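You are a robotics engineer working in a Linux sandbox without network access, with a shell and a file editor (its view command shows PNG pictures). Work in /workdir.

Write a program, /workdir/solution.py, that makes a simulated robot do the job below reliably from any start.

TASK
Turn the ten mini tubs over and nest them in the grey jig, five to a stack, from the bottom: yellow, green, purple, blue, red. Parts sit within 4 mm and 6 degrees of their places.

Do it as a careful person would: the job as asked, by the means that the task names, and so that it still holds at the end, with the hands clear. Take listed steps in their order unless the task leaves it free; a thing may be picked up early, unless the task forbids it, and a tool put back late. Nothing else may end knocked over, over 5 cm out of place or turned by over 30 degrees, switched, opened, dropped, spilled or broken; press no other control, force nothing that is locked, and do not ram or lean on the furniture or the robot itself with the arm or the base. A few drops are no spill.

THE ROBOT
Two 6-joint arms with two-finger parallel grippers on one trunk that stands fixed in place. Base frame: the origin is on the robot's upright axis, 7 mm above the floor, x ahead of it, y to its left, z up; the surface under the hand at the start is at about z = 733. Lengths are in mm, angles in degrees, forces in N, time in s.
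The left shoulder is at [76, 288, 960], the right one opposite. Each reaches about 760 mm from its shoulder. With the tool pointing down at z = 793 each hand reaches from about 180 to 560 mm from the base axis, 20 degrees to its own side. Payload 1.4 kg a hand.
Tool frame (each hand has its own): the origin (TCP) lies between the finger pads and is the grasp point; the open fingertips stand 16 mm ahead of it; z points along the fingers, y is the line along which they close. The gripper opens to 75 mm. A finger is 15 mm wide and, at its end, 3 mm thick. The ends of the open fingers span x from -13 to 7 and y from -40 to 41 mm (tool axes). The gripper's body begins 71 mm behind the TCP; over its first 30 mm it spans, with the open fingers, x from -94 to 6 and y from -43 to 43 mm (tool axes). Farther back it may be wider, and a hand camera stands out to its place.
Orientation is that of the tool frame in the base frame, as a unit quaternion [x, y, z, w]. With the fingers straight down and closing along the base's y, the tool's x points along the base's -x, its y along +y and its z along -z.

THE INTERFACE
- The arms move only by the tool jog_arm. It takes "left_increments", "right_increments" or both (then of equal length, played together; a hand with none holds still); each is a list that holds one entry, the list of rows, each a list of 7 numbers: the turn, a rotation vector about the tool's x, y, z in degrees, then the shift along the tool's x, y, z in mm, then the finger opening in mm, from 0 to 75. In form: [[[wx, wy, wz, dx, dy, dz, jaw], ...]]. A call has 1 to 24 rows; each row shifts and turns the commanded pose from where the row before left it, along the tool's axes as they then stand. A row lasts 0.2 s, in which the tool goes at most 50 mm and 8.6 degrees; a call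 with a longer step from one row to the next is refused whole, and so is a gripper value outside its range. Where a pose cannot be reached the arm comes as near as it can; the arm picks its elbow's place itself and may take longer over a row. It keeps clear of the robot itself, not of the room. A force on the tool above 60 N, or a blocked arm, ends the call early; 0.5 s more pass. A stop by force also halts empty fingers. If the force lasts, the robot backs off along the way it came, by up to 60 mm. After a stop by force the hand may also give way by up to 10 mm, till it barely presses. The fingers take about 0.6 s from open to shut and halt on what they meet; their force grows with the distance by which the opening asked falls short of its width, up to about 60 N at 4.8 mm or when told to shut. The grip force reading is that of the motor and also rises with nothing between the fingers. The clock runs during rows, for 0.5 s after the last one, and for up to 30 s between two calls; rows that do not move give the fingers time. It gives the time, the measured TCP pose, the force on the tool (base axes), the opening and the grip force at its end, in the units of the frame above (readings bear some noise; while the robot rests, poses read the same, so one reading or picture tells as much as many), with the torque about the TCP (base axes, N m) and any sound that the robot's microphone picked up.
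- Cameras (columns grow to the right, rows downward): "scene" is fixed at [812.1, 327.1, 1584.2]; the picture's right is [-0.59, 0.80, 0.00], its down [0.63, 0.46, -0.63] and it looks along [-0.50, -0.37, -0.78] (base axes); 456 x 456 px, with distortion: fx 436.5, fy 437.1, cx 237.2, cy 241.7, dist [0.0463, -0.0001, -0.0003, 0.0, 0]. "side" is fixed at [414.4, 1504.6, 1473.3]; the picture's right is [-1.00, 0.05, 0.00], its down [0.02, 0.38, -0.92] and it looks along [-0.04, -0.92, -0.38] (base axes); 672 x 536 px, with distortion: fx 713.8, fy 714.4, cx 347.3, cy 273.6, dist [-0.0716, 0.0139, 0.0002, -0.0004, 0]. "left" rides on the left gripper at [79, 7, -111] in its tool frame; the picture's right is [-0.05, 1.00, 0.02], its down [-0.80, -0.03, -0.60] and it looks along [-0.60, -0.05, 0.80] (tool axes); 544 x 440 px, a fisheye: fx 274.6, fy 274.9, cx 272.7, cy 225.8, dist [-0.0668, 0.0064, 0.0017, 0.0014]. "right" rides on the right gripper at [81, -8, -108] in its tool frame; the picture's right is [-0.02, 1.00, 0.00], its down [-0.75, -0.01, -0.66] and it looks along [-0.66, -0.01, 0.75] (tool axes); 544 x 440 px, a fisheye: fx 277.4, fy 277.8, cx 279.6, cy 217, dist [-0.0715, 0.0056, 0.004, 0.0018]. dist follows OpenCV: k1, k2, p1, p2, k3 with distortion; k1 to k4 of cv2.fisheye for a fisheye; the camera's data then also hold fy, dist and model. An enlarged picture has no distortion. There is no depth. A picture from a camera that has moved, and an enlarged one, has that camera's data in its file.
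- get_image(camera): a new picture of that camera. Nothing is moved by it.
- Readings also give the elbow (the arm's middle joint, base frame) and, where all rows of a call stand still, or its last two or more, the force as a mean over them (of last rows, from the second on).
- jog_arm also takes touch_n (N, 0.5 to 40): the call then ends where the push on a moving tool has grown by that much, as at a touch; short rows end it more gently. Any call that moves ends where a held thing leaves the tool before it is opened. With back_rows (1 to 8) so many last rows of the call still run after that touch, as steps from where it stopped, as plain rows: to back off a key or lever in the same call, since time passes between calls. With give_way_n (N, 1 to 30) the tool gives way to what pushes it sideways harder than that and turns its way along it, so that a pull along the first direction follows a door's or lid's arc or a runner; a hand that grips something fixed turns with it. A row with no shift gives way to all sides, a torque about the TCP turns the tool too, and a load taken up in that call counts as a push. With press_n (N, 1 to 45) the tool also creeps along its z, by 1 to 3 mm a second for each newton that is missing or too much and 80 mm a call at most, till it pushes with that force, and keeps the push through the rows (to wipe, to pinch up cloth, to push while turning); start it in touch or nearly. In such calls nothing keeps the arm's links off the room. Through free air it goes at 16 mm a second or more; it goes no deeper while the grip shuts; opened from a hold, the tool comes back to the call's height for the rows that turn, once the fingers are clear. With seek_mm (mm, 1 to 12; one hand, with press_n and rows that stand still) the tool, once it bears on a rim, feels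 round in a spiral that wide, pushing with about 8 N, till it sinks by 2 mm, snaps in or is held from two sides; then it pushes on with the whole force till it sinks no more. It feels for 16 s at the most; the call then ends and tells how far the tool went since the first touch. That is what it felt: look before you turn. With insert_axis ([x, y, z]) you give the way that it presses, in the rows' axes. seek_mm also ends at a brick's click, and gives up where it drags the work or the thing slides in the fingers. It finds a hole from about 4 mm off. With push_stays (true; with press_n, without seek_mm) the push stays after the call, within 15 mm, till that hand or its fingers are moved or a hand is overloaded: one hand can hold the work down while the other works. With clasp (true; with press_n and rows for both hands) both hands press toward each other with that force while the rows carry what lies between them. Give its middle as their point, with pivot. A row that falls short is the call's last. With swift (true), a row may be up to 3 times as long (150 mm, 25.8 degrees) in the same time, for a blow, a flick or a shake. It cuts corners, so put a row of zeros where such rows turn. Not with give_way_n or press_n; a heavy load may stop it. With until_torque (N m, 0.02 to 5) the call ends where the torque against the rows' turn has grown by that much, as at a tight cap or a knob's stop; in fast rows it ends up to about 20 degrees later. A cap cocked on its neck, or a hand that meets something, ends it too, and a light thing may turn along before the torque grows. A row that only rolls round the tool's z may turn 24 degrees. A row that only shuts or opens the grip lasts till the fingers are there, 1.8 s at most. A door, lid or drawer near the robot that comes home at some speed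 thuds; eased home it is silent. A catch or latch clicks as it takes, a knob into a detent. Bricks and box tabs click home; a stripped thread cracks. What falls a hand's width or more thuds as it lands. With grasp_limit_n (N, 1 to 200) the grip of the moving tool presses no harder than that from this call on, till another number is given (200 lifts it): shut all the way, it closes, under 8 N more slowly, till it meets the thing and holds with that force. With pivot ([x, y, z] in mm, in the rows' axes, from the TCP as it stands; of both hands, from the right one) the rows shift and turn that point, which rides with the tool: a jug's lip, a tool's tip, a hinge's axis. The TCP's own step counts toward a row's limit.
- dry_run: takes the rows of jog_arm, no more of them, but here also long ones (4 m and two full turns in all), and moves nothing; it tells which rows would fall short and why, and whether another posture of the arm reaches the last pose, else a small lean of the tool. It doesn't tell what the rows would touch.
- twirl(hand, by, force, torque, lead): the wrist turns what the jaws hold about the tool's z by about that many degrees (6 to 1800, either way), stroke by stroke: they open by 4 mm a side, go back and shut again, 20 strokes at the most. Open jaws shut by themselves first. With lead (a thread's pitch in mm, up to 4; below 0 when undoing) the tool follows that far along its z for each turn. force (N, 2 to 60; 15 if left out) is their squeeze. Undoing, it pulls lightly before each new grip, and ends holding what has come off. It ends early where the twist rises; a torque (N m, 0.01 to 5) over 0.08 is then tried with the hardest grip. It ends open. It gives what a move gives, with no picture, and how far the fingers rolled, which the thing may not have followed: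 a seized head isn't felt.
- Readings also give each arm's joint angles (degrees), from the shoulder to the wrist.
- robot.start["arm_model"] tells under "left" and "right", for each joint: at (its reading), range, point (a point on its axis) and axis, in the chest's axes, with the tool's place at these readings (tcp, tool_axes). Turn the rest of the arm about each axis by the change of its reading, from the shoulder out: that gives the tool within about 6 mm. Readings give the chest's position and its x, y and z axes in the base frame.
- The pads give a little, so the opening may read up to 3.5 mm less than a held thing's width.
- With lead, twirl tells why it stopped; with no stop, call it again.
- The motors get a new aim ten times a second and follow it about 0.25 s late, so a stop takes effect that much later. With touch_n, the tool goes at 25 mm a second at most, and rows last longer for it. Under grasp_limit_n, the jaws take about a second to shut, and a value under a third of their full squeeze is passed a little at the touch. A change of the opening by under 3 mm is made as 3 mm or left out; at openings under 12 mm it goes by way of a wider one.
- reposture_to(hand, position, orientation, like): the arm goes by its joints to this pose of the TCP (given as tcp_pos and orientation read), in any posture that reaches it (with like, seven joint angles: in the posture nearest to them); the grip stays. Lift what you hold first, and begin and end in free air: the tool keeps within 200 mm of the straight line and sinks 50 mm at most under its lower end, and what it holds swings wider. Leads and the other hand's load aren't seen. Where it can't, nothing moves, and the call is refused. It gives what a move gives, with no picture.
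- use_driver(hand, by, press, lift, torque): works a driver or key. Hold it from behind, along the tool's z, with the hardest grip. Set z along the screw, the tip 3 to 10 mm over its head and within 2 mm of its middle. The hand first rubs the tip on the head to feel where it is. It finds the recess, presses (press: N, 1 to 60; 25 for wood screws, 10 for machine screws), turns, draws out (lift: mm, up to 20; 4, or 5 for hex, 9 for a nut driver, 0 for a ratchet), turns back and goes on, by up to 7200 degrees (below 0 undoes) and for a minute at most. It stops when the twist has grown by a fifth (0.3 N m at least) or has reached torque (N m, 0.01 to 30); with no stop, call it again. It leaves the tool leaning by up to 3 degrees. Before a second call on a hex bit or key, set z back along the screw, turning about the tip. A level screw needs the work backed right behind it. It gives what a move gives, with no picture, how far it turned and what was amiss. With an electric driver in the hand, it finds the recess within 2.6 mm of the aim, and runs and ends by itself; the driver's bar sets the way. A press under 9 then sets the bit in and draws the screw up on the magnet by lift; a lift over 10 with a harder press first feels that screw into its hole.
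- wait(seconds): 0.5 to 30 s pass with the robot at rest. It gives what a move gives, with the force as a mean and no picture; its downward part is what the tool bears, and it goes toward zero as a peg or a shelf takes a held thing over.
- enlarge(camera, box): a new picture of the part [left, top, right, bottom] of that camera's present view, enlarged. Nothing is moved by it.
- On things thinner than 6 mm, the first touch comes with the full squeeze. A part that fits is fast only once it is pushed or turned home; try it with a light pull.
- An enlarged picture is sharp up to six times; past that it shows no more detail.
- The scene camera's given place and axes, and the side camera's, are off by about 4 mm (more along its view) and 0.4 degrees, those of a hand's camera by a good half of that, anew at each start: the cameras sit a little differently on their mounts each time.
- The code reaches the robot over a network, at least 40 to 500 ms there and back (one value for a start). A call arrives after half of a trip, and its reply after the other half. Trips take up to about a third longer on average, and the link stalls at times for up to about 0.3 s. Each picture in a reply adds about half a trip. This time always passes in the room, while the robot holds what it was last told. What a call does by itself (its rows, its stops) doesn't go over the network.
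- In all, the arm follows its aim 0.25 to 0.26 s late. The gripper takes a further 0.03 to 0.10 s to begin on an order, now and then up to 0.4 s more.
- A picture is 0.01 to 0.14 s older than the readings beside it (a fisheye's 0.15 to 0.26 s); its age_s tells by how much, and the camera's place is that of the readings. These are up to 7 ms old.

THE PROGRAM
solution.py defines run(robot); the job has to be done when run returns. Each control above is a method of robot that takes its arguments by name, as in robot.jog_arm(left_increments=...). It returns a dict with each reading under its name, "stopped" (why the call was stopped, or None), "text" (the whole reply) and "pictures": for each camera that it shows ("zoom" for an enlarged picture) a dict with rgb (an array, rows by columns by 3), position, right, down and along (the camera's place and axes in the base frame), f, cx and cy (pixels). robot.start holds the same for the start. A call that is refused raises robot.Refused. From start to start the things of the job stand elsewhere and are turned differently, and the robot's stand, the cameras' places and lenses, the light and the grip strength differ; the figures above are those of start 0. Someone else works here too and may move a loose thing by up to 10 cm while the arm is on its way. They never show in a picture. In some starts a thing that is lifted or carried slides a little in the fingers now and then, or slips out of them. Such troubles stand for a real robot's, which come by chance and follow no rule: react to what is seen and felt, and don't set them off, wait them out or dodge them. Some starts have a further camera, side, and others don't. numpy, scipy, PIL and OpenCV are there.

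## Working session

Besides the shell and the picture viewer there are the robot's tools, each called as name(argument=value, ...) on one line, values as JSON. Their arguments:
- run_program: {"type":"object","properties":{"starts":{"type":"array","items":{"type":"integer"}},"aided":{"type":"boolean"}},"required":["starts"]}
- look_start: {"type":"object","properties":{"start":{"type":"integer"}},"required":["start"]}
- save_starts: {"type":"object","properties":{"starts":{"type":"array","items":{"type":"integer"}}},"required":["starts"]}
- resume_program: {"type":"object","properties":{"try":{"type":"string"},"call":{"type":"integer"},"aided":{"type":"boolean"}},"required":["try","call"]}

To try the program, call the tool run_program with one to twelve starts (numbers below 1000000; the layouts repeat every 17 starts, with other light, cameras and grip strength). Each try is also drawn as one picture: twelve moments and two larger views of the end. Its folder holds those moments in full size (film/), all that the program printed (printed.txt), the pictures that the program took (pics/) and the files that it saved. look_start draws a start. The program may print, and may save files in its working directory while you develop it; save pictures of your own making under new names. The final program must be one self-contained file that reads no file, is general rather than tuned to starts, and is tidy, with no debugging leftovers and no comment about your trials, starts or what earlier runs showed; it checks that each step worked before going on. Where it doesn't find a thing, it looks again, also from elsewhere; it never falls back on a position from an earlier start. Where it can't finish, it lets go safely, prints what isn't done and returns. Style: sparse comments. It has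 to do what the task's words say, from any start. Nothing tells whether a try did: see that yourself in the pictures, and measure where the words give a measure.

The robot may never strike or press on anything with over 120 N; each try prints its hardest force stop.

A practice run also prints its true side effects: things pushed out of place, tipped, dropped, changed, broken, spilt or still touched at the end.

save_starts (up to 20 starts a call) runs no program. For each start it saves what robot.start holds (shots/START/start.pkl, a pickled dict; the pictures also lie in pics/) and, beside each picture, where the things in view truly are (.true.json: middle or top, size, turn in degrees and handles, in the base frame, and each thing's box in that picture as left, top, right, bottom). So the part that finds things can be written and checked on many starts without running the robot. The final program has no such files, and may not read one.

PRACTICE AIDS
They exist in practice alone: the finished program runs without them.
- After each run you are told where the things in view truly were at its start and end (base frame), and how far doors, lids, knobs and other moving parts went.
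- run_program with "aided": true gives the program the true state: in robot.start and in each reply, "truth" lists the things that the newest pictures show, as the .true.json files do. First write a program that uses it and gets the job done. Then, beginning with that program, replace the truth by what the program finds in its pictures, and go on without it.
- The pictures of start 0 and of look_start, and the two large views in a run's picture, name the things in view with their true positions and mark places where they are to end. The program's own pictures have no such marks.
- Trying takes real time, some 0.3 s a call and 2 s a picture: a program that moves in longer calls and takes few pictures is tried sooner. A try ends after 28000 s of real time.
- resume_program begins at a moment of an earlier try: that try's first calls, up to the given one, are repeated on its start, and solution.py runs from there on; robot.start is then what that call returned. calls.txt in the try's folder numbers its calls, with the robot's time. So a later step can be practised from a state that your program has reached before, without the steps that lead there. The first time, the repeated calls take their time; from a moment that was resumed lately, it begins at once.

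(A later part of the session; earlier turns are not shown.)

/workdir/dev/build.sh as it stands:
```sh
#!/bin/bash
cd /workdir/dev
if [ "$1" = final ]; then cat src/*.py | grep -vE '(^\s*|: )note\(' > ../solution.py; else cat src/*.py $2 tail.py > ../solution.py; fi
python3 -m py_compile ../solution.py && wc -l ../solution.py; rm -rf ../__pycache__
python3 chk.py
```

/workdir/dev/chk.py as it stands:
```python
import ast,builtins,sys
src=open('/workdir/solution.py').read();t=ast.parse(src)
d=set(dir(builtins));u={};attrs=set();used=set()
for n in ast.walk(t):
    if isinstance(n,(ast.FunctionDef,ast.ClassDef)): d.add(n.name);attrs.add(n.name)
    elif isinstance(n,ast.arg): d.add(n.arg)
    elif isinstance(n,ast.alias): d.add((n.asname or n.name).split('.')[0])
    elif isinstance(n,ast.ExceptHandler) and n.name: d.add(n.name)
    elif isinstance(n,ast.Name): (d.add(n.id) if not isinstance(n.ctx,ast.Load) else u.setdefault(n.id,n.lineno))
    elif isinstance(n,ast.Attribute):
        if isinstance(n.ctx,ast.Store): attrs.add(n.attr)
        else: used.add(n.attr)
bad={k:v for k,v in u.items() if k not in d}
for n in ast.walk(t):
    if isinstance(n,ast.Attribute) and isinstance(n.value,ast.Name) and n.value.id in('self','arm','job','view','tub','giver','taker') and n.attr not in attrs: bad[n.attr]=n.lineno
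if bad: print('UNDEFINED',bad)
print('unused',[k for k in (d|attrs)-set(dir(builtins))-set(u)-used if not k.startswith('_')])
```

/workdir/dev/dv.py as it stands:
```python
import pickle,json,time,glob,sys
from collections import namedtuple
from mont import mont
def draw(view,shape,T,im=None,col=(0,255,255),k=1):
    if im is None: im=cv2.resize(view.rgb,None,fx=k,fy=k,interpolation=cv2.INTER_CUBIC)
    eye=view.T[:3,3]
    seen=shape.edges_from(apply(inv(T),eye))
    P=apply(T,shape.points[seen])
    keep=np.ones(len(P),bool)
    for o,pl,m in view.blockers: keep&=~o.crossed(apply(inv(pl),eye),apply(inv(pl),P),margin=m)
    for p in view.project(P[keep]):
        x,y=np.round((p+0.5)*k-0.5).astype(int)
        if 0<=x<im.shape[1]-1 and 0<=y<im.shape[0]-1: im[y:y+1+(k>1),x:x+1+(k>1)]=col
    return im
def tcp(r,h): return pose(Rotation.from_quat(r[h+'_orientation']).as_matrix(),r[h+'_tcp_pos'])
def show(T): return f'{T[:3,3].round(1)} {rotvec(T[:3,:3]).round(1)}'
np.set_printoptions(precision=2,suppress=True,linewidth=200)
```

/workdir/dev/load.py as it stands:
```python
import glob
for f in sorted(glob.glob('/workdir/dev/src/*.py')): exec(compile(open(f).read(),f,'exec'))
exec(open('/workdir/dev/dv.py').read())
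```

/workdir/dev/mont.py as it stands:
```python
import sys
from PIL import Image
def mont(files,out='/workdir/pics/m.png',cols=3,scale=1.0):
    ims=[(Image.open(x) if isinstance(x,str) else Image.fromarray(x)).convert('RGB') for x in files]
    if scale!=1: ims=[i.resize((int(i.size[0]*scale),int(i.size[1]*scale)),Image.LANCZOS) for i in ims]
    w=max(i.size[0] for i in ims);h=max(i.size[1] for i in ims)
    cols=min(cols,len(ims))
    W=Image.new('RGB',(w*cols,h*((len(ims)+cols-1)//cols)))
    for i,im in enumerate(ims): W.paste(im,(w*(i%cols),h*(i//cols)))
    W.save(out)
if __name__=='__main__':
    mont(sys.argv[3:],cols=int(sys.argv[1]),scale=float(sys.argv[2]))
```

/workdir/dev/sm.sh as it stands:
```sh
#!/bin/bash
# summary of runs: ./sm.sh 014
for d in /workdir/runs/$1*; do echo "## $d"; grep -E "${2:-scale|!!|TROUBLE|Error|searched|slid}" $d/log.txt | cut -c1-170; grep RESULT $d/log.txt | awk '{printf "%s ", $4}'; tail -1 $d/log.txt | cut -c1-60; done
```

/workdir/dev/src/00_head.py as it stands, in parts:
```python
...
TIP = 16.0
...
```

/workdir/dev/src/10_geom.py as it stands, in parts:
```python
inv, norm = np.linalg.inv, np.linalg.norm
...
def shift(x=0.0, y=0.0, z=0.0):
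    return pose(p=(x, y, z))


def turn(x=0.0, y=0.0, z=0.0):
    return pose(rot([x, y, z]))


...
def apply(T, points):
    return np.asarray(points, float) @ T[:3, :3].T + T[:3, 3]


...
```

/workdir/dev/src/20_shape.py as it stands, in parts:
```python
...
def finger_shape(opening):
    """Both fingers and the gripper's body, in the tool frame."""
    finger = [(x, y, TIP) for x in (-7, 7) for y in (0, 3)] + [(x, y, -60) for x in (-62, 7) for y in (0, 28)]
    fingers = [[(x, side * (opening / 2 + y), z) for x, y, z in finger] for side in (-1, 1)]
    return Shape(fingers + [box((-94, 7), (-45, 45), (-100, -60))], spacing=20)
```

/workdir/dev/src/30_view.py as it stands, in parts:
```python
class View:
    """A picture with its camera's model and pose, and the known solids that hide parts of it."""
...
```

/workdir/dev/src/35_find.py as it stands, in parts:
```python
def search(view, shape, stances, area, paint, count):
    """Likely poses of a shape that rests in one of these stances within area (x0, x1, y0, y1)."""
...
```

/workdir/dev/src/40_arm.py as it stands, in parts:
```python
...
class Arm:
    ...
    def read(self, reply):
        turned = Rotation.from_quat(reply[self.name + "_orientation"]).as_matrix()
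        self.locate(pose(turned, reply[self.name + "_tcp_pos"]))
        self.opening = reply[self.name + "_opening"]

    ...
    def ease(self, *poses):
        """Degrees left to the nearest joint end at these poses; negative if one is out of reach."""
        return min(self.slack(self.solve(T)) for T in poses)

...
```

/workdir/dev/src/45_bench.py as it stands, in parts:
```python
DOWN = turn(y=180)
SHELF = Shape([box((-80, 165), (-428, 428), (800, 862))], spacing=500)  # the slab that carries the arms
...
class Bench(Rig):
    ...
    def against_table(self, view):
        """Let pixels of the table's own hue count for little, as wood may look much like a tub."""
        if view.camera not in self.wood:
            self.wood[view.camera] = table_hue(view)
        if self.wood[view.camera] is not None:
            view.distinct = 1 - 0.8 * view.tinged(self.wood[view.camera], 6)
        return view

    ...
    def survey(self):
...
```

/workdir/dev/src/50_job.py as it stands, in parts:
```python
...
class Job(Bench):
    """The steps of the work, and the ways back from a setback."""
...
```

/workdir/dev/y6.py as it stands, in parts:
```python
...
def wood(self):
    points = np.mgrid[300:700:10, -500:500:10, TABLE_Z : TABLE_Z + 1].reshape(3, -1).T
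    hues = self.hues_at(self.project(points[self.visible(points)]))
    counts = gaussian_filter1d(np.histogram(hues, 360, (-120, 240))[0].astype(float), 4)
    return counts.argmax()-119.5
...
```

View /workdir/runs/032_start249/film.png

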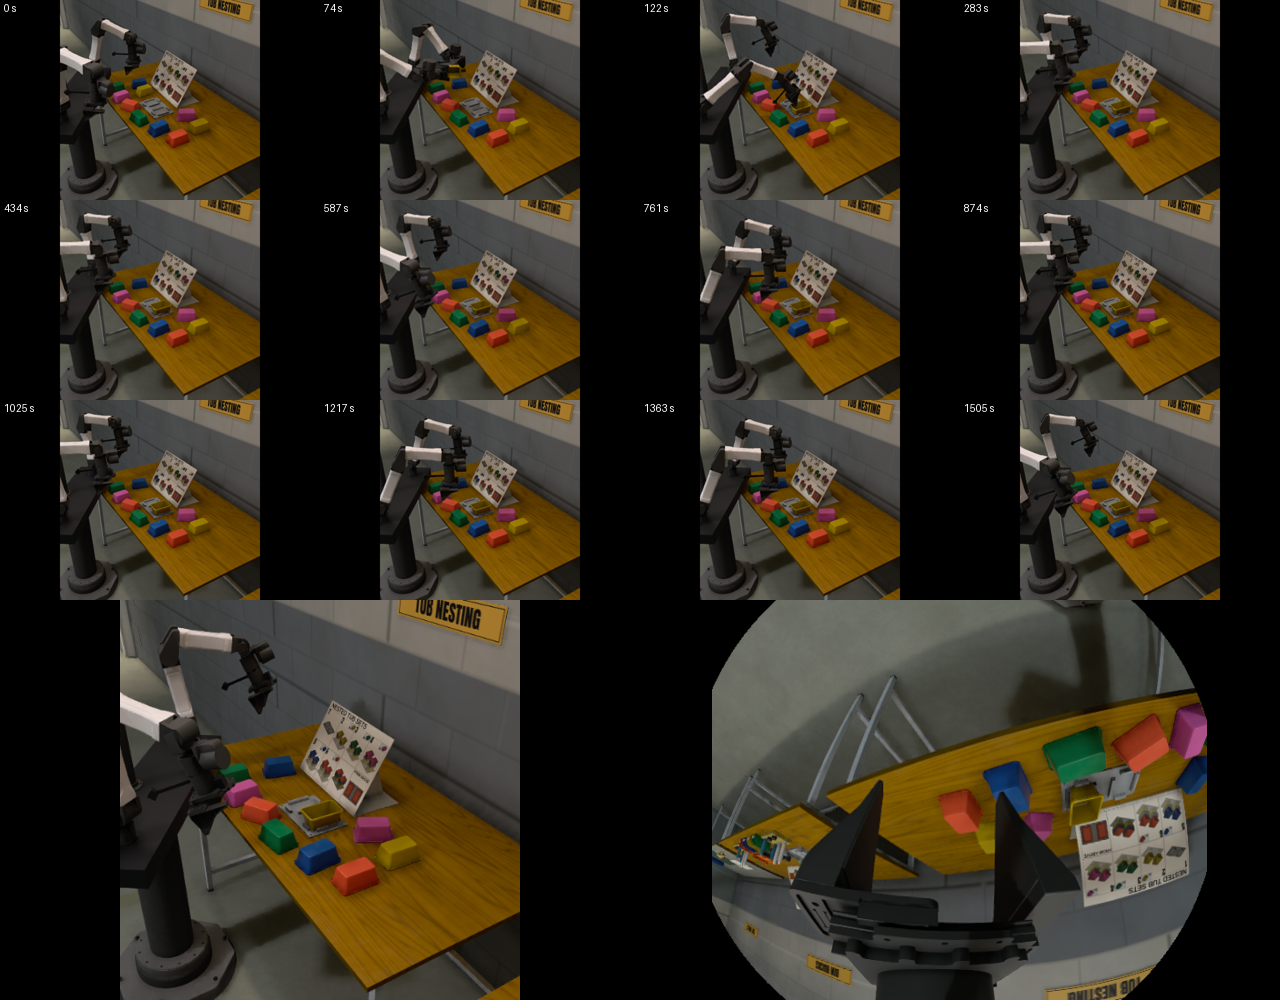

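save_starts(starts=[249])

```text
shots/249: start.pkl, 
```

```bash
cd /workdir/dev; cat > fv.py <<'E'
exec(open('load.py').read())
from PIL import Image
import os
def _fmt(x):
    if isinstance(x,np.ndarray) and x.shape==(4,4): return show(x)
    if isinstance(x,(float,np.floating)): return f'{x:.3g}'
    return str(x)
def note(*a): print(*map(_fmt,a))
class Final:
    def __init__(s,name):
        s.d='/workdir/runs/'+name;s.start=pickle.load(open(f"/workdir/shots/{name.split('start')[1]}/start.pkl",'rb'))
        s.j=Job(s)
    def view(s,c):
        f=glob.glob(f'{s.d}/pics/{c:03d}_*.png')[0];cam=f[:-4].split('_')[-1]
        J=json.load(open(f[:-3]+'json'));J['rgb']=np.array(Image.open(f).convert('RGB'))
        v=View(cam,{'pictures':{cam:J}})
        if cam!='scene':
            arm=s.j.arms[cam=='right'];v.blockers=[(finger_shape(75),v.T@inv(arm.mount),2.),(SHELF,np.eye(4),0.)]
        return v
E
cat > y9.py <<'E'
exec(open('fv.py').read())
C=Final('032_start249');j=C.j
calls=iter([4,71,77,83,89])
def look_out():
    c=next(calls);return [j.against_table(C.view(c+k)) for k in range(3)]
j.look_out=look_out
j.survey();print(j.wood,{c:round(float(h['yellow'])) for c,h in j.hues.items()})
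ims=[]
for v in [View('scene',C.start),C.view(5),C.view(6)]:
    h=np.clip((v.hue-j.wood[v.camera]+15)/45,0,1)
    ims+=[v.rgb,(cv2.applyColorMap((h*255).astype(np.uint8),cv2.COLORMAP_JET)[...,::-1]*(v.saturation>0.3)[...,None]).astype(np.uint8)]
mont(ims[::2]+ims[1::2],cols=3)
E
rm -f ../pics/m.png; python3 y9.py
```

```text
scale 1.01 jig 0.513 [563.3  59.7 741. ] [ 0.   0.  34.6]
skew left [  6.7  -0.6 -13.6] [ 0.1 -0.8 -0.3]
skew right [  6.2  12.4 -29. ] [ 3.8 -1.  -3.7]
    yellow 0.759 [455.3 267.3 763.5] [-50.8 172.5   1.6] TAKEN
    yellow 0.476 [561.2 133.7 759.9] [178.6 -12.7   0.7] rejected
    yellow 0.428 [ 862.1 -174.3  763.7] [-66.5 167.1   0.8] rejected
    green 0.86 [ 467.5 -106.2  760.5] [164.  -72.8   1.5] TAKEN
    green 0.779 [228.2 294.8 764.7] [  49.4 -172.9   -1.5] TAKEN
    green 0.424 [421.4 319.8 765.2] [177.6 -18.1   1. ] rejected
    purple 0.923 [293.9 161.2 772.3] [  59.2 -166.9   -0.4] TAKEN
    purple 0.714 [782.2 -55.4 765.6] [ -8.4 178.2  -0.6] TAKEN
    purple 0.63 [371.4 182.5 765.7] [178.3 -10.6  -0.3] rejected
    purple 0.604 [ 567.6 -307.9  764. ] [169.3 -57.9   1.4] rejected
    blue 0.949 [ 605.  -202.9  759. ] [-59.3 169.6  -0.8] TAKEN
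    blue 0.854 [400.6 384.5 758.6] [-33.2 176.5   0.3] TAKEN
    blue 0.67 [584.  246.3 764.6] [177.9 -18.    1.2] rejected
    red 0.948 [381.   41.4 769.3] [-175.2   38.3   -0.9] TAKEN
    red 0.865 [ 721.3 -294.5  764.4] [-49.8 172.2   1.7] TAKEN
    red 0.489 [ 340.9 -461.1  766.4] [-14.  179.2  -1.5] rejected
{'scene': np.int64(105), 'left': np.int64(100), 'right': np.int64(109)} {'scene': 122, 'right': 132, 'left': 122, 'side': 132}
```

View /workdir/pics/m.png

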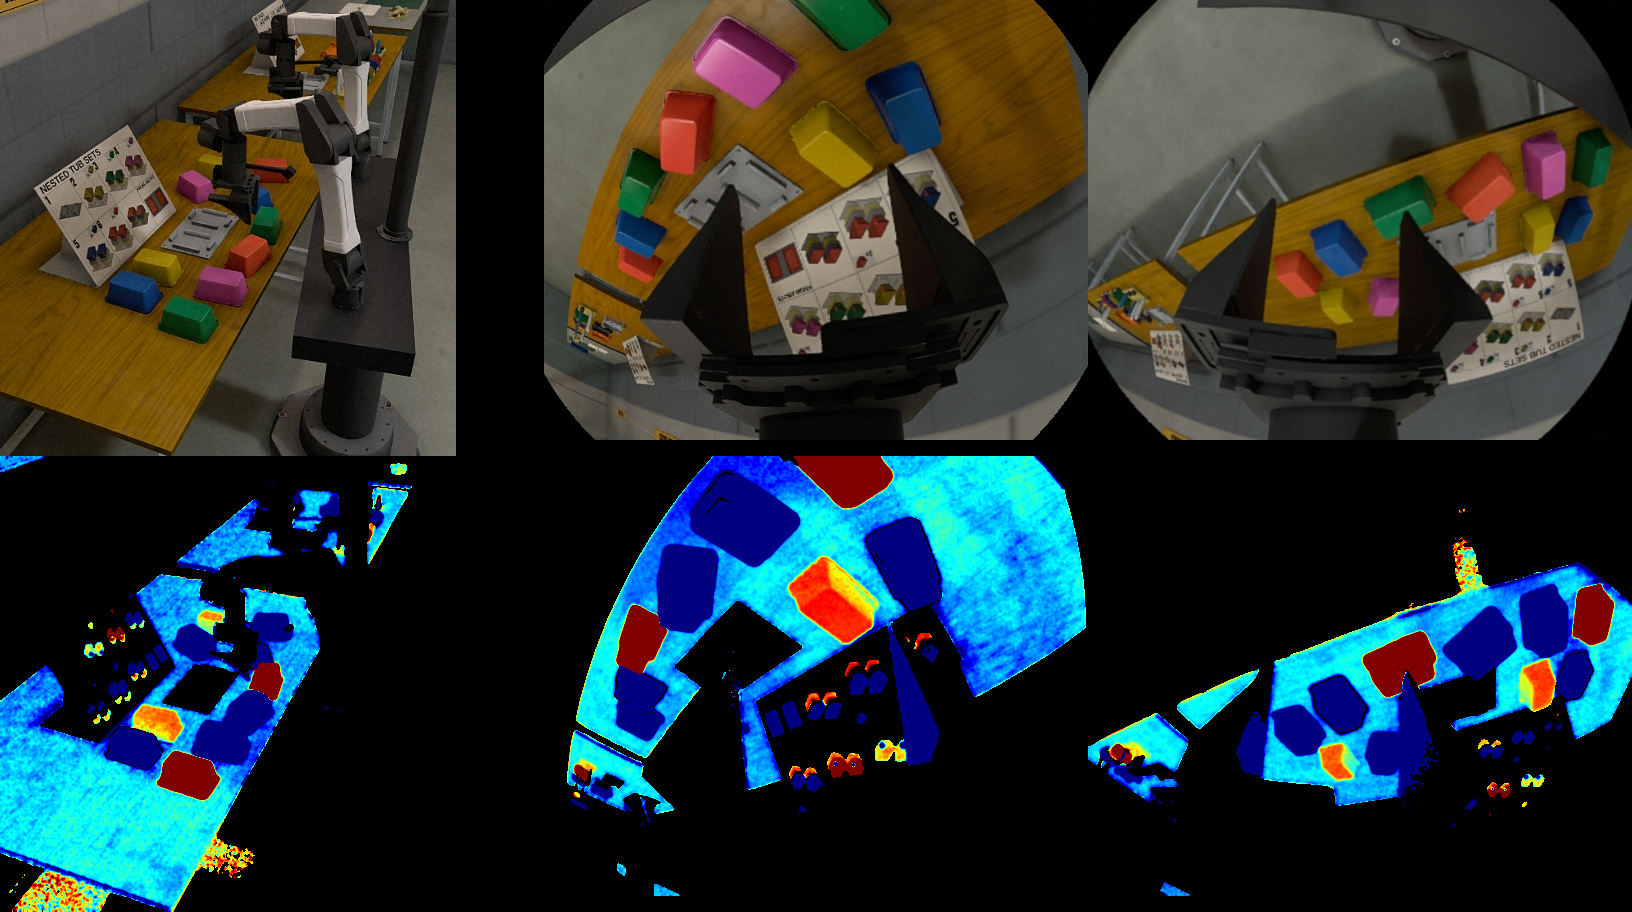

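```bash
cd /workdir/dev; P=../runs/032_start249/pics; rm -f ../pics/m.png; python3 mont.py 3 1 ../shots/249/pics/000_scene.png $P/000_scene.png $P/004_scene.png ../shots/249/pics/000_side.png $P/000_side.png $P/071_scene.png; for f in ../shots/249/pics/000_scene.json $P/000_scene.json $P/004_scene.json $P/071_scene.json; do python3 -c "
import json,sys;J=json.load(open('$f'));print({k:J[k] for k in ('position','along')})"; done; head -8 ../runs/032_start249/calls.txt; ls ../runs/032_start249/film
```

```text
{'position': [95.6, 1378.3, 1738.7], 'along': [0.171, -0.8221, -0.543]}
{'position': [710.7, -1535.1, 1762.5], 'along': [-0.0583, 0.8577, -0.5108]}
{'position': [710.7, -1535.1, 1762.5], 'along': [-0.0583, 0.8577, -0.5108]}
{'position': [710.7, -1535.1, 1762.5], 'along': [-0.0583, 0.8577, -0.5108]}
1 2.7 s jog_arm
2 6.0 s jog_arm
3 6.4 s get_image
4 7.0 s get_image
5 7.6 s get_image
6 40.1 s jog_arm
7 43.9 s jog_arm
8 44.2 s get_image
00_0s.png
01_74s.png
02_122s.png
03_283s.png
04_434s.png
05_587s.png
06_761s.png
07_874s.png
08_1025s.png
09_1217s.png
10_1363s.png
11_1505s.png
```

View /workdir/pics/m.png

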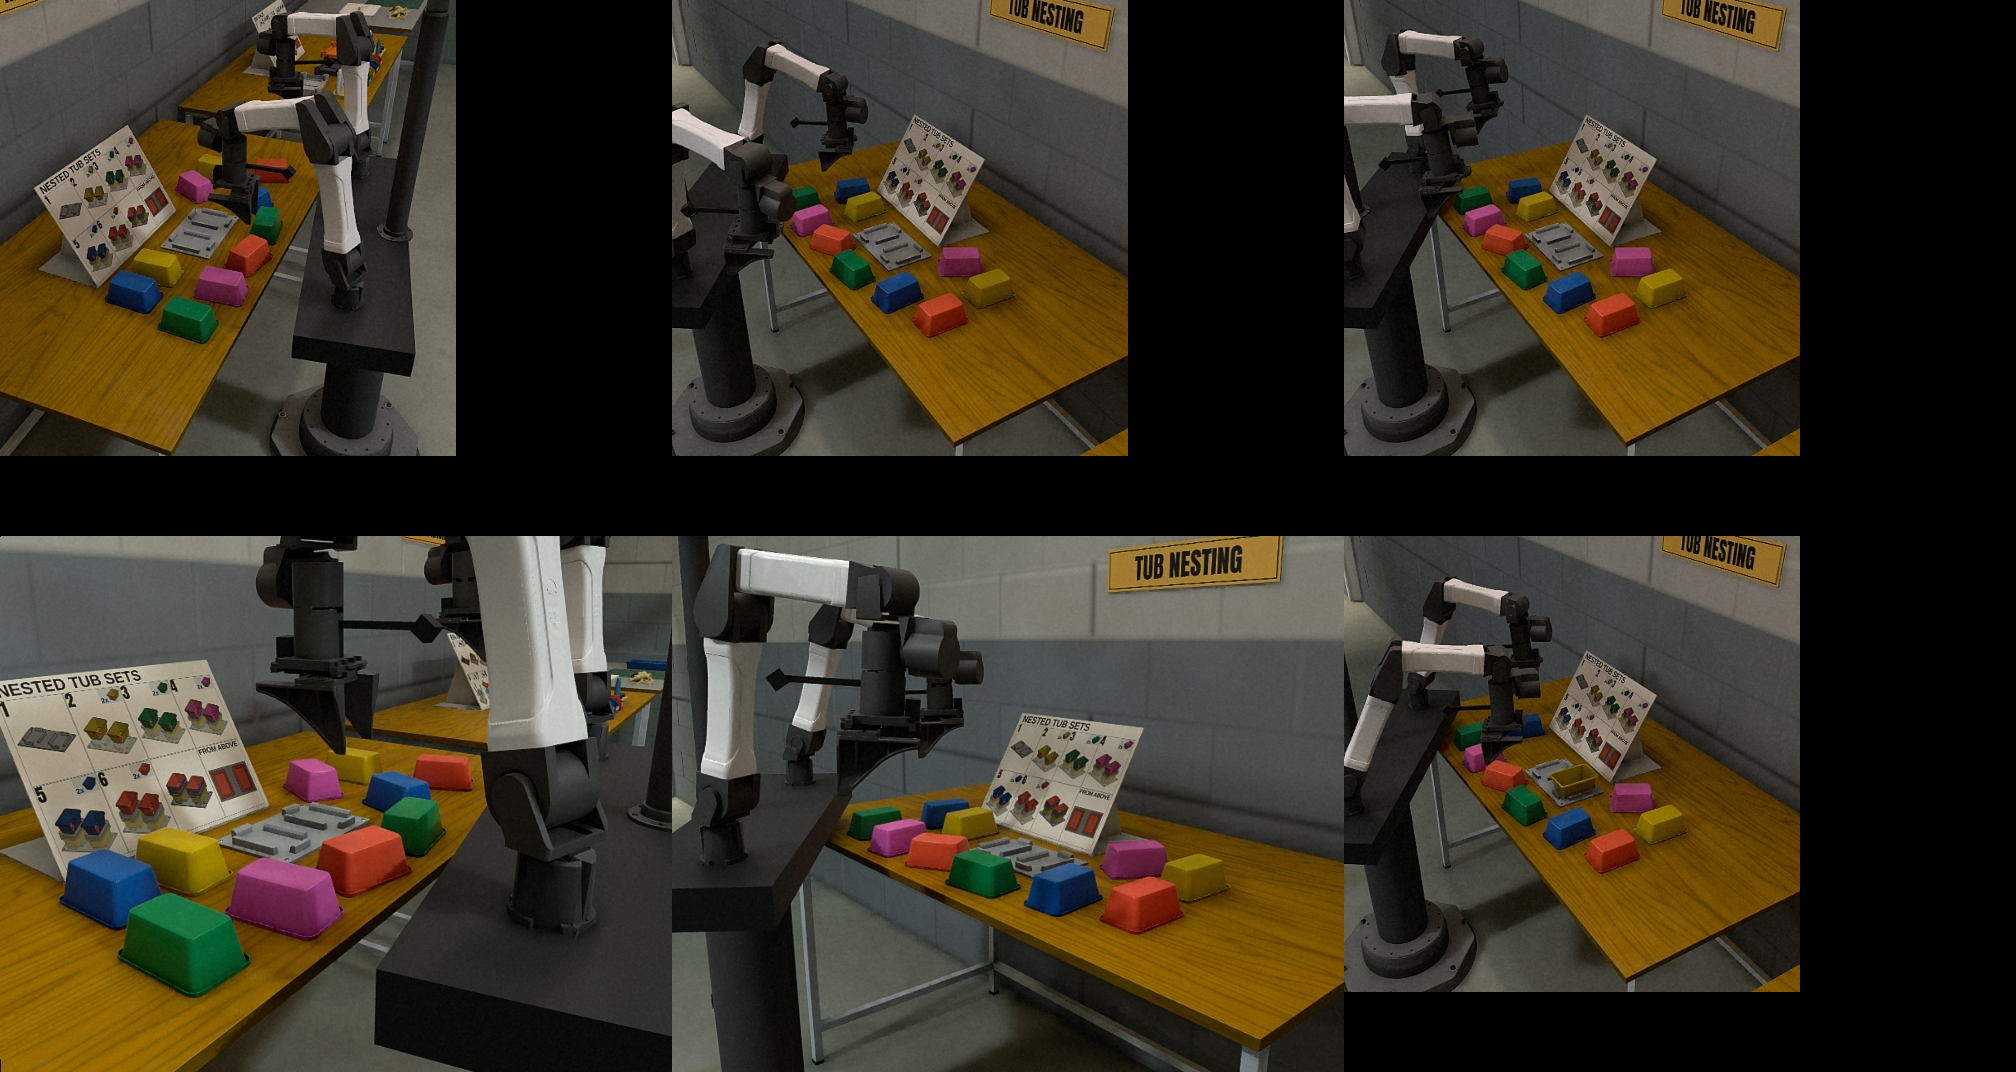

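```bash
cd /workdir/dev; ./build.sh; cat > y10.py <<'E'
exec(open('fv.py').read())
C=Final('032_start249');j=C.j;arm=j.arms[1]
print(arm.points[:2])
for pitch in (20,34,42,48,55,60,65,70,75,80,85):
    row=[]
    for z in (775,790,830,870):
        r=max([r for r in range(400,900,2) if arm.ease(shift(arm.points[0,0]+r,arm.points[0,1],z)@turn(y=-pitch)@DOWN@shift(z=-TIP))>1],default=0)
        row.append(r)
    T=shift(0,0,775)@turn(y=-pitch)@DOWN@shift(z=-TIP)
    print(pitch,'tip reach',row,'camera z',apply(T,arm.mount[:3,3]).round())
E
python3 y10.py
```

```text
1409 ../solution.py
unused []
[[  60.13 -299.79  919.3 ]
 [  80.13 -299.79  960.2 ]]
20 tip reach [574, 572, 564, 552] camera z [-121.  -10.  861.]
34 tip reach [636, 636, 628, 618] camera z [-138.  -10.  830.]
42 tip reach [670, 670, 664, 654] camera z [-144.  -10.  810.]
48 tip reach [694, 692, 688, 680] camera z [-147.  -10.  795.]
55 tip reach [718, 718, 714, 708] camera z [-149.  -10.  776.]
60 tip reach [732, 732, 732, 728] camera z [-148.  -10.  764.]
65 tip reach [746, 746, 746, 744] camera z [-147.  -10.  751.]
70 tip reach [756, 756, 758, 758] camera z [-144.  -10.  738.]
75 tip reach [764, 766, 768, 768] camera z [-140.  -10.  726.]
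80 tip reach [768, 770, 776, 778] camera z [-135.  -10.  714.]
85 tip reach [770, 774, 780, 784] camera z [-129.  -10.  702.]
```

run_program(starts=[249])

```text
start 249: the program ran to its end; ended at 822 s after 315 calls; force stops 0; side effects: none; picture: runs/034_start249/film.png
truly, at the start (base frame, mm): 
truly, at the end (base frame, mm): mini tub middle [477.0, -133.0, 771.0], turned -10.0 degrees; mini tub middle [499.0, -7.0, 771.0], turned -10.0 degrees; mini tub middle [477.0, -133.0, 783.0], turned -10.0 degrees; mini tub middle [499.0, -7.0, 783.0], turned -10.0 degrees; mini tub middle [477.0, -133.0, 795.0], turned -10.0 degrees; mini tub middle [499.0, -7.0, 795.0], turned -10.0 degrees; mini tub middle [499.0, -7.0, 808.0], turned -10.0 degrees; mini tub middle [477.0, -133.0, 808.0], turned -10.0 degrees; mini tub middle [477.0, -133.0, 820.0], turned 170.0 degrees; mini tub middle [499.0, -7.0, 820.0], turned -10.0 degrees
```

```bash
cd /workdir/dev; ./build.sh final; ./sm.sh 034 'scale|!!|TROUBLE|Error|searched'; python3 - <<'E'
import json,glob,re,collections
S=collections.defaultdict(list)
for f in sorted(glob.glob('/workdir/runs/*_start*/pics/000_scene.json')+glob.glob('/workdir/shots/*/pics/000_scene.json')):
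    d=f.split('/')[3];m=re.search(r'(\d+)$',d)
    S[int(m[1])].append((d,tuple(round(x) for x in json.load(open(f))['position'])))
print(sum(len(v)>1 for v in S.values()),'start numbers seen more than once')
for n,v in S.items():
    if len({p for _,p in v})>1: print(n,v)
E
grep -h -o -E "jig [0-9.]+ \[[^]]*\]\[[^]]*\]" ../runs/0[23]*/log.txt | sed 's/[][]/ /g' | awk '{print $NF}' | sort -n | sed -n '1p;$p'
```

```text
1341 ../solution.py
unused ['run']
## /workdir/runs/034_start249
  5 t6 scale 1.034 jig 0.462 [492.3 -83.4 740.5][0.0 0.0 -10.3]
 10 t42 TROUBLE a yellow tub is not where it was expected
0 0 1 1 2 2 3 3 4 4 314 t815 top 4 [-0.1 0.1 0.0][0.2 -0.0 0.1]
32 start numbers seen more than once
249 [('032_start249', (711, -1535, 1762)), ('034_start249', (96, 1378, 1739)), ('249', (96, 1378, 1739))]
-13.8
12.5
```

```bash
cd /workdir; cmp solution.py runs/032_start249/solution.py && echo "same file as run 032"; grep -n -E "note\(|pickle|open\(|truth" solution.py; wc -l solution.py
```

```text
same file as run 032
1341 solution.py
```

run_program(starts=[252,253,254,255,256,257,258,259,260,261,262,263])

```text
start 252: the program ran to its end; ended at 708 s after 298 calls; force stops 0; side effects: none; picture: runs/035_start252/film.png
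truly, at the start (base frame, mm): 
truly, at the end (base frame, mm): mini tub middle [442.0, -144.0, 770.0], turned -13.0 degrees; mini tub middle [472.0, -28.0, 770.0], turned -14.0 degrees; mini tub middle [472.0, -28.0, 782.0], turned 166.0 degrees; mini tub middle [442.0, -144.0, 782.0], turned -13.0 degrees; mini tub middle [442.0, -144.0, 793.0], turned -13.0 degrees; mini tub middle [472.0, -28.0, 793.0], turned -14.0 degrees; mini tub middle [472.0, -28.0, 804.0], turned -14.0 degrees; mini tub middle [442.0, -144.0, 803.0], turned -13.0 degrees; mini tub middle [442.0, -144.0, 815.0], turned 167.0 degrees; mini tub middle [472.0, -28.0, 816.0], turned -14.0 degrees

start 253: the program ran to its end; ended at 743 s after 316 calls; force stops 0; side effects: none; picture: runs/035_start253/film.png
truly, at the start (base frame, mm): 
truly, at the end (base frame, mm): mini tub middle [560.0, -7.0, 774.0], turned 10.0 degrees; mini tub middle [538.0, 120.0, 774.0], turned 10.0 degrees; mini tub middle [538.0, 120.0, 786.0], turned 10.0 degrees; mini tub middle [560.0, -7.0, 786.0], turned 10.0 degrees; mini tub middle [560.0, -7.0, 798.0], turned 10.0 degrees; mini tub middle [538.0, 120.0, 798.0], turned 10.0 degrees; mini tub middle [538.0, 120.0, 811.0], turned 10.0 degrees; mini tub middle [560.0, -7.0, 811.0], turned 10.0 degrees; mini tub middle [560.0, -7.0, 823.0], turned 10.0 degrees; mini tub middle [538.0, 120.0, 823.0], turned 10.0 degrees

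start 254: the program ran to its end; ended at 670 s after 303 calls; force stops 0; side effects: none; picture: runs/035_start254/film.png
truly, at the start (base frame, mm): 
truly, at the end (base frame, mm): mini tub middle [414.0, -61.0, 777.0], turned -9.0 degrees; mini tub middle [435.0, 75.0, 777.0], turned -9.0 degrees; mini tub middle [435.0, 75.0, 790.0], turned 171.0 degrees; mini tub middle [414.0, -61.0, 790.0], turned -9.0 degrees; mini tub middle [414.0, -61.0, 804.0], turned -9.0 degrees; mini tub middle [435.0, 75.0, 803.0], turned -9.0 degrees; mini tub middle [435.0, 75.0, 816.0], turned -9.0 degrees; mini tub middle [414.0, -61.0, 817.0], turned -9.0 degrees; mini tub middle [414.0, -61.0, 830.0], turned -9.0 degrees; mini tub middle [435.0, 75.0, 830.0], turned -9.0 degrees

start 255: the program ran to its end; ended at 1031 s after 410 calls; force stops 0; side effects: none; picture: runs/035_start255/film.png
truly, at the start (base frame, mm): 
truly, at the end (base frame, mm): mini tub middle [401.0, -144.0, 767.0], turned -7.0 degrees; mini tub middle [414.0, -19.0, 767.0], turned -7.0 degrees; mini tub middle [414.0, -19.0, 779.0], turned 173.0 degrees; mini tub middle [401.0, -144.0, 779.0], turned -7.0 degrees; mini tub middle [401.0, -144.0, 790.0], turned -7.0 degrees; mini tub middle [414.0, -19.0, 791.0], turned -7.0 degrees; mini tub middle [414.0, -19.0, 803.0], turned -7.0 degrees; mini tub middle [401.0, -144.0, 802.0], turned -7.0 degrees; mini tub middle [401.0, -144.0, 814.0], turned -7.0 degrees; mini tub middle [414.0, -19.0, 815.0], turned -7.0 degrees

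start 256: the program ran to its end; ended at 652 s after 304 calls; force stops 0; side effects: none; picture: runs/035_start256/film.png
truly, at the start (base frame, mm): 
truly, at the end (base frame, mm): mini tub middle [561.0, -82.0, 782.0], turned -2.0 degrees; mini tub middle [567.0, 50.0, 782.0], turned -2.0 degrees; mini tub middle [567.0, 50.0, 795.0], turned 178.0 degrees; mini tub middle [561.0, -82.0, 795.0], turned -2.0 degrees; mini tub middle [561.0, -82.0, 807.0], turned -2.0 degrees; mini tub middle [567.0, 50.0, 807.0], turned -2.0 degrees; mini tub middle [567.0, 50.0, 820.0], turned -2.0 degrees; mini tub middle [561.0, -82.0, 820.0], turned -2.0 degrees; mini tub middle [561.0, -82.0, 832.0], turned -2.0 degrees; mini tub middle [567.0, 50.0, 832.0], turned -2.0 degrees

start 257: the program ran to its end; ended at 826 s after 339 calls; force stops 0; side effects: none; picture: runs/035_start257/film.png
truly, at the start (base frame, mm): 
truly, at the end (base frame, mm): mini tub middle [558.0, -172.0, 777.0], turned -11.0 degrees; mini tub middle [585.0, -50.0, 777.0], turned -11.0 degrees; mini tub middle [558.0, -172.0, 789.0], turned 169.0 degrees; mini tub middle [585.0, -50.0, 789.0], turned -11.0 degrees; mini tub middle [558.0, -172.0, 800.0], turned -11.0 degrees; mini tub middle [585.0, -50.0, 801.0], turned -11.0 degrees; mini tub middle [585.0, -50.0, 813.0], turned -11.0 degrees; mini tub middle [558.0, -172.0, 812.0], turned -11.0 degrees; mini tub middle [558.0, -172.0, 824.0], turned -11.0 degrees; mini tub middle [585.0, -50.0, 825.0], turned -11.0 degrees

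start 258: the program ran to its end; ended at 663 s after 311 calls; force stops 0; side effects: none; picture: runs/035_start258/film.png
truly, at the start (base frame, mm): 
truly, at the end (base frame, mm): mini tub middle [551.0, -36.0, 774.0], turned 0.0 degrees; mini tub middle [550.0, 94.0, 774.0], turned 0.0 degrees; mini tub middle [550.0, 94.0, 786.0], turned -180.0 degrees; mini tub middle [551.0, -36.0, 786.0], turned 0.0 degrees; mini tub middle [551.0, -36.0, 798.0], turned 0.0 degrees; mini tub middle [550.0, 94.0, 798.0], turned 0.0 degrees; mini tub middle [550.0, 94.0, 810.0], turned 0.0 degrees; mini tub middle [551.0, -36.0, 810.0], turned 0.0 degrees; mini tub middle [551.0, -36.0, 823.0], turned -180.0 degrees; mini tub middle [550.0, 94.0, 823.0], turned 0.0 degrees

start 259: the program ran to its end; ended at 659 s after 295 calls; force stops 0; side effects: none; picture: runs/035_start259/film.png
truly, at the start (base frame, mm): mini tub middle [459.0, 198.0, 757.0], turned -16.0 degrees; mini tub middle [460.0, -316.0, 757.0], turned -10.0 degrees; mini tub middle [243.0, -46.0, 757.0], turned -87.0 degrees; mini tub middle [255.0, 382.0, 757.0], turned -18.0 degrees; mini tub middle [286.0, 243.0, 757.0], turned 13.0 degrees; mini tub middle [389.0, -176.0, 757.0], turned -1.0 degrees; mini tub middle [241.0, -195.0, 757.0], turned -3.0 degrees; mini tub middle [484.0, 363.0, 757.0], turned -9.0 degrees; mini tub middle [238.0, 105.0, 757.0], turned -95.0 degrees; mini tub middle [285.0, -375.0, 757.0], turned -24.0 degrees; leaflet middle [661.0, -13.0, 873.0], turned -94.0 degrees
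truly, at the end (base frame, mm): mini tub middle [390.0, -54.0, 763.0], turned -4.0 degrees; mini tub middle [398.0, 67.0, 763.0], turned -4.0 degrees; mini tub middle [390.0, -54.0, 774.0], turned -4.0 degrees; mini tub middle [398.0, 67.0, 774.0], turned -4.0 degrees; mini tub middle [390.0, -54.0, 785.0], turned -4.0 degrees; mini tub middle [398.0, 67.0, 786.0], turned -4.0 degrees; mini tub middle [398.0, 67.0, 797.0], turned -4.0 degrees; mini tub middle [390.0, -54.0, 797.0], turned -4.0 degrees; mini tub middle [390.0, -54.0, 808.0], turned -4.0 degrees; mini tub middle [398.0, 67.0, 809.0], turned -4.0 degrees

start 260: the program ran to its end; ended at 755 s after 316 calls; force stops 0; side effects: none; picture: runs/035_start260/film.png
truly, at the start (base frame, mm): 
truly, at the end (base frame, mm): mini tub middle [508.0, 10.0, 785.0], turned 11.0 degrees; mini tub middle [483.0, 139.0, 785.0], turned 11.0 degrees; mini tub middle [483.0, 139.0, 797.0], turned -169.0 degrees; mini tub middle [508.0, 10.0, 797.0], turned 11.0 degrees; mini tub middle [508.0, 10.0, 810.0], turned 11.0 degrees; mini tub middle [483.0, 139.0, 810.0], turned 11.0 degrees; mini tub middle [483.0, 139.0, 822.0], turned 11.0 degrees; mini tub middle [508.0, 10.0, 822.0], turned 11.0 degrees; mini tub middle [508.0, 10.0, 835.0], turned 11.0 degrees; mini tub middle [483.0, 139.0, 835.0], turned 11.0 degrees

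start 261: the program ran to its end; ended at 750 s after 310 calls; force stops 0; side effects: none; picture: runs/035_start261/film.png
truly, at the start (base frame, mm): mini tub middle [437.0, 274.0, 762.0], turned 27.0 degrees; mini tub middle [571.0, -267.0, 762.0], turned 0.0 degrees; mini tub middle [284.0, -69.0, 762.0], turned -76.0 degrees; mini tub middle [224.0, 370.0, 762.0], turned 12.0 degrees; mini tub middle [236.0, 254.0, 762.0], turned 20.0 degrees; mini tub middle [519.0, -141.0, 762.0], turned 16.0 degrees; mini tub middle [329.0, -214.0, 762.0], turned 10.0 degrees; mini tub middle [452.0, 409.0, 762.0], turned 24.0 degrees; mini tub middle [245.0, 101.0, 762.0], turned -60.0 degrees; mini tub middle [359.0, -379.0, 762.0], turned 39.0 degrees
truly, at the end (base frame, mm): mini tub middle [435.0, -22.0, 768.0], turned 11.0 degrees; mini tub middle [409.0, 113.0, 768.0], turned 11.0 degrees; mini tub middle [409.0, 113.0, 781.0], turned -169.0 degrees; mini tub middle [435.0, -22.0, 781.0], turned 11.0 degrees; mini tub middle [435.0, -22.0, 794.0], turned 11.0 degrees; mini tub middle [409.0, 113.0, 794.0], turned 11.0 degrees; mini tub middle [409.0, 113.0, 807.0], turned 11.0 degrees; mini tub middle [435.0, -22.0, 807.0], turned 11.0 degrees; mini tub middle [435.0, -22.0, 820.0], turned 11.0 degrees; mini tub middle [409.0, 113.0, 820.0], turned 11.0 degrees

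start 262: the program ran to its end; ended at 712 s after 298 calls; force stops 0; side effects: none; picture: runs/035_start262/film.png
truly, at the start (base frame, mm): mini tub middle [577.0, 140.0, 771.0], turned -19.0 degrees; mini tub middle [490.0, -424.0, 771.0], turned -5.0 degrees; mini tub middle [304.0, -131.0, 771.0], turned -98.0 degrees; mini tub middle [392.0, 325.0, 771.0], turned -10.0 degrees; mini tub middle [384.0, 191.0, 771.0], turned -45.0 degrees; mini tub middle [484.0, -290.0, 771.0], turned -30.0 degrees; mini tub middle [298.0, -265.0, 771.0], turned -14.0 degrees; mini tub middle [658.0, 249.0, 771.0], turned -30.0 degrees; mini tub middle [349.0, 23.0, 771.0], turned -91.0 degrees; mini tub middle [302.0, -402.0, 771.0], turned 3.0 degrees
truly, at the end (base frame, mm): mini tub middle [485.0, -134.0, 777.0], turned -7.0 degrees; mini tub middle [500.0, -4.0, 777.0], turned -8.0 degrees; mini tub middle [500.0, -4.0, 790.0], turned 172.0 degrees; mini tub middle [485.0, -134.0, 790.0], turned -7.0 degrees; mini tub middle [485.0, -134.0, 802.0], turned -7.0 degrees; mini tub middle [500.0, -4.0, 802.0], turned -8.0 degrees; mini tub middle [500.0, -4.0, 815.0], turned -8.0 degrees; mini tub middle [485.0, -134.0, 814.0], turned -7.0 degrees; mini tub middle [485.0, -134.0, 827.0], turned -7.0 degrees; mini tub middle [500.0, -4.0, 827.0], turned -8.0 degrees

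start 263: the program ran to its end; ended at 653 s after 311 calls; force stops 0; side effects: none; picture: runs/035_start263/film.png
truly, at the start (base frame, mm): 
truly, at the end (base frame, mm): mini tub middle [452.0, -36.0, 781.0], turned 0.0 degrees; mini tub middle [454.0, 86.0, 781.0], turned 0.0 degrees; mini tub middle [454.0, 86.0, 793.0], turned 180.0 degrees; mini tub middle [452.0, -36.0, 793.0], turned 0.0 degrees; mini tub middle [452.0, -36.0, 804.0], turned 0.0 degrees; mini tub middle [454.0, 86.0, 804.0], turned 0.0 degrees; mini tub middle [454.0, 86.0, 816.0], turned 0.0 degrees; mini tub middle [452.0, -36.0, 815.0], turned 0.0 degrees; mini tub middle [452.0, -36.0, 827.0], turned 0.0 degrees; mini tub middle [454.0, 86.0, 827.0], turned 0.0 degrees
```

```bash
cd /workdir/dev; rm -f ../pics/m.png; python3 - <<'E'
import glob,re,numpy as np,cv2
from PIL import Image
from mont import mont
ims=[]
for d in sorted(glob.glob('../runs/032*')+glob.glob('../runs/035*')):
    n=d[-3:];L=open(d+'/calls.txt').read().split('\n')
    rp=[int(l.split()[0]) for l in L if 'reposture' in l][::2]
    sc=[int(f.split('/')[-1][:3]) for f in sorted(glob.glob(d+'/pics/*_scene.png'))][2:]
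    if n=='249': continue
    if rp or sc: print(n,'re-anchored at calls',rp,'extra lookouts at pics',sc,repr(open(d+'/printed.txt').read()))
    im=np.array(Image.open(sorted(glob.glob(d+'/pics/*.png'))[-1]).convert('RGB'))[:260]
    im=cv2.resize((255*(im/255)**0.75).astype(np.uint8),None,fx=.72,fy=.72,interpolation=cv2.INTER_AREA)
    cv2.putText(im,n,(4,178),0,0.6,(255,255,255),2);ims.append(im)
mont(ims,cols=4)
E
```

```text
240 re-anchored at calls [] extra lookouts at pics [167] ''
242 re-anchored at calls [] extra lookouts at pics [21, 123] ''
245 re-anchored at calls [165] extra lookouts at pics [205] ''
246 re-anchored at calls [] extra lookouts at pics [302] ''
247 re-anchored at calls [] extra lookouts at pics [136] ''
248 re-anchored at calls [] extra lookouts at pics [62, 68, 324] ''
250 re-anchored at calls [] extra lookouts at pics [21] ''
251 re-anchored at calls [] extra lookouts at pics [170] ''
253 re-anchored at calls [] extra lookouts at pics [226] ''
255 re-anchored at calls [102, 356] extra lookouts at pics [101, 107, 113, 136, 267, 272, 278, 344, 349, 354, 359, 408, 413, 418, 423] ''
257 re-anchored at calls [209] extra lookouts at pics [110] ''
261 re-anchored at calls [] extra lookouts at pics [283, 289] ''
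```

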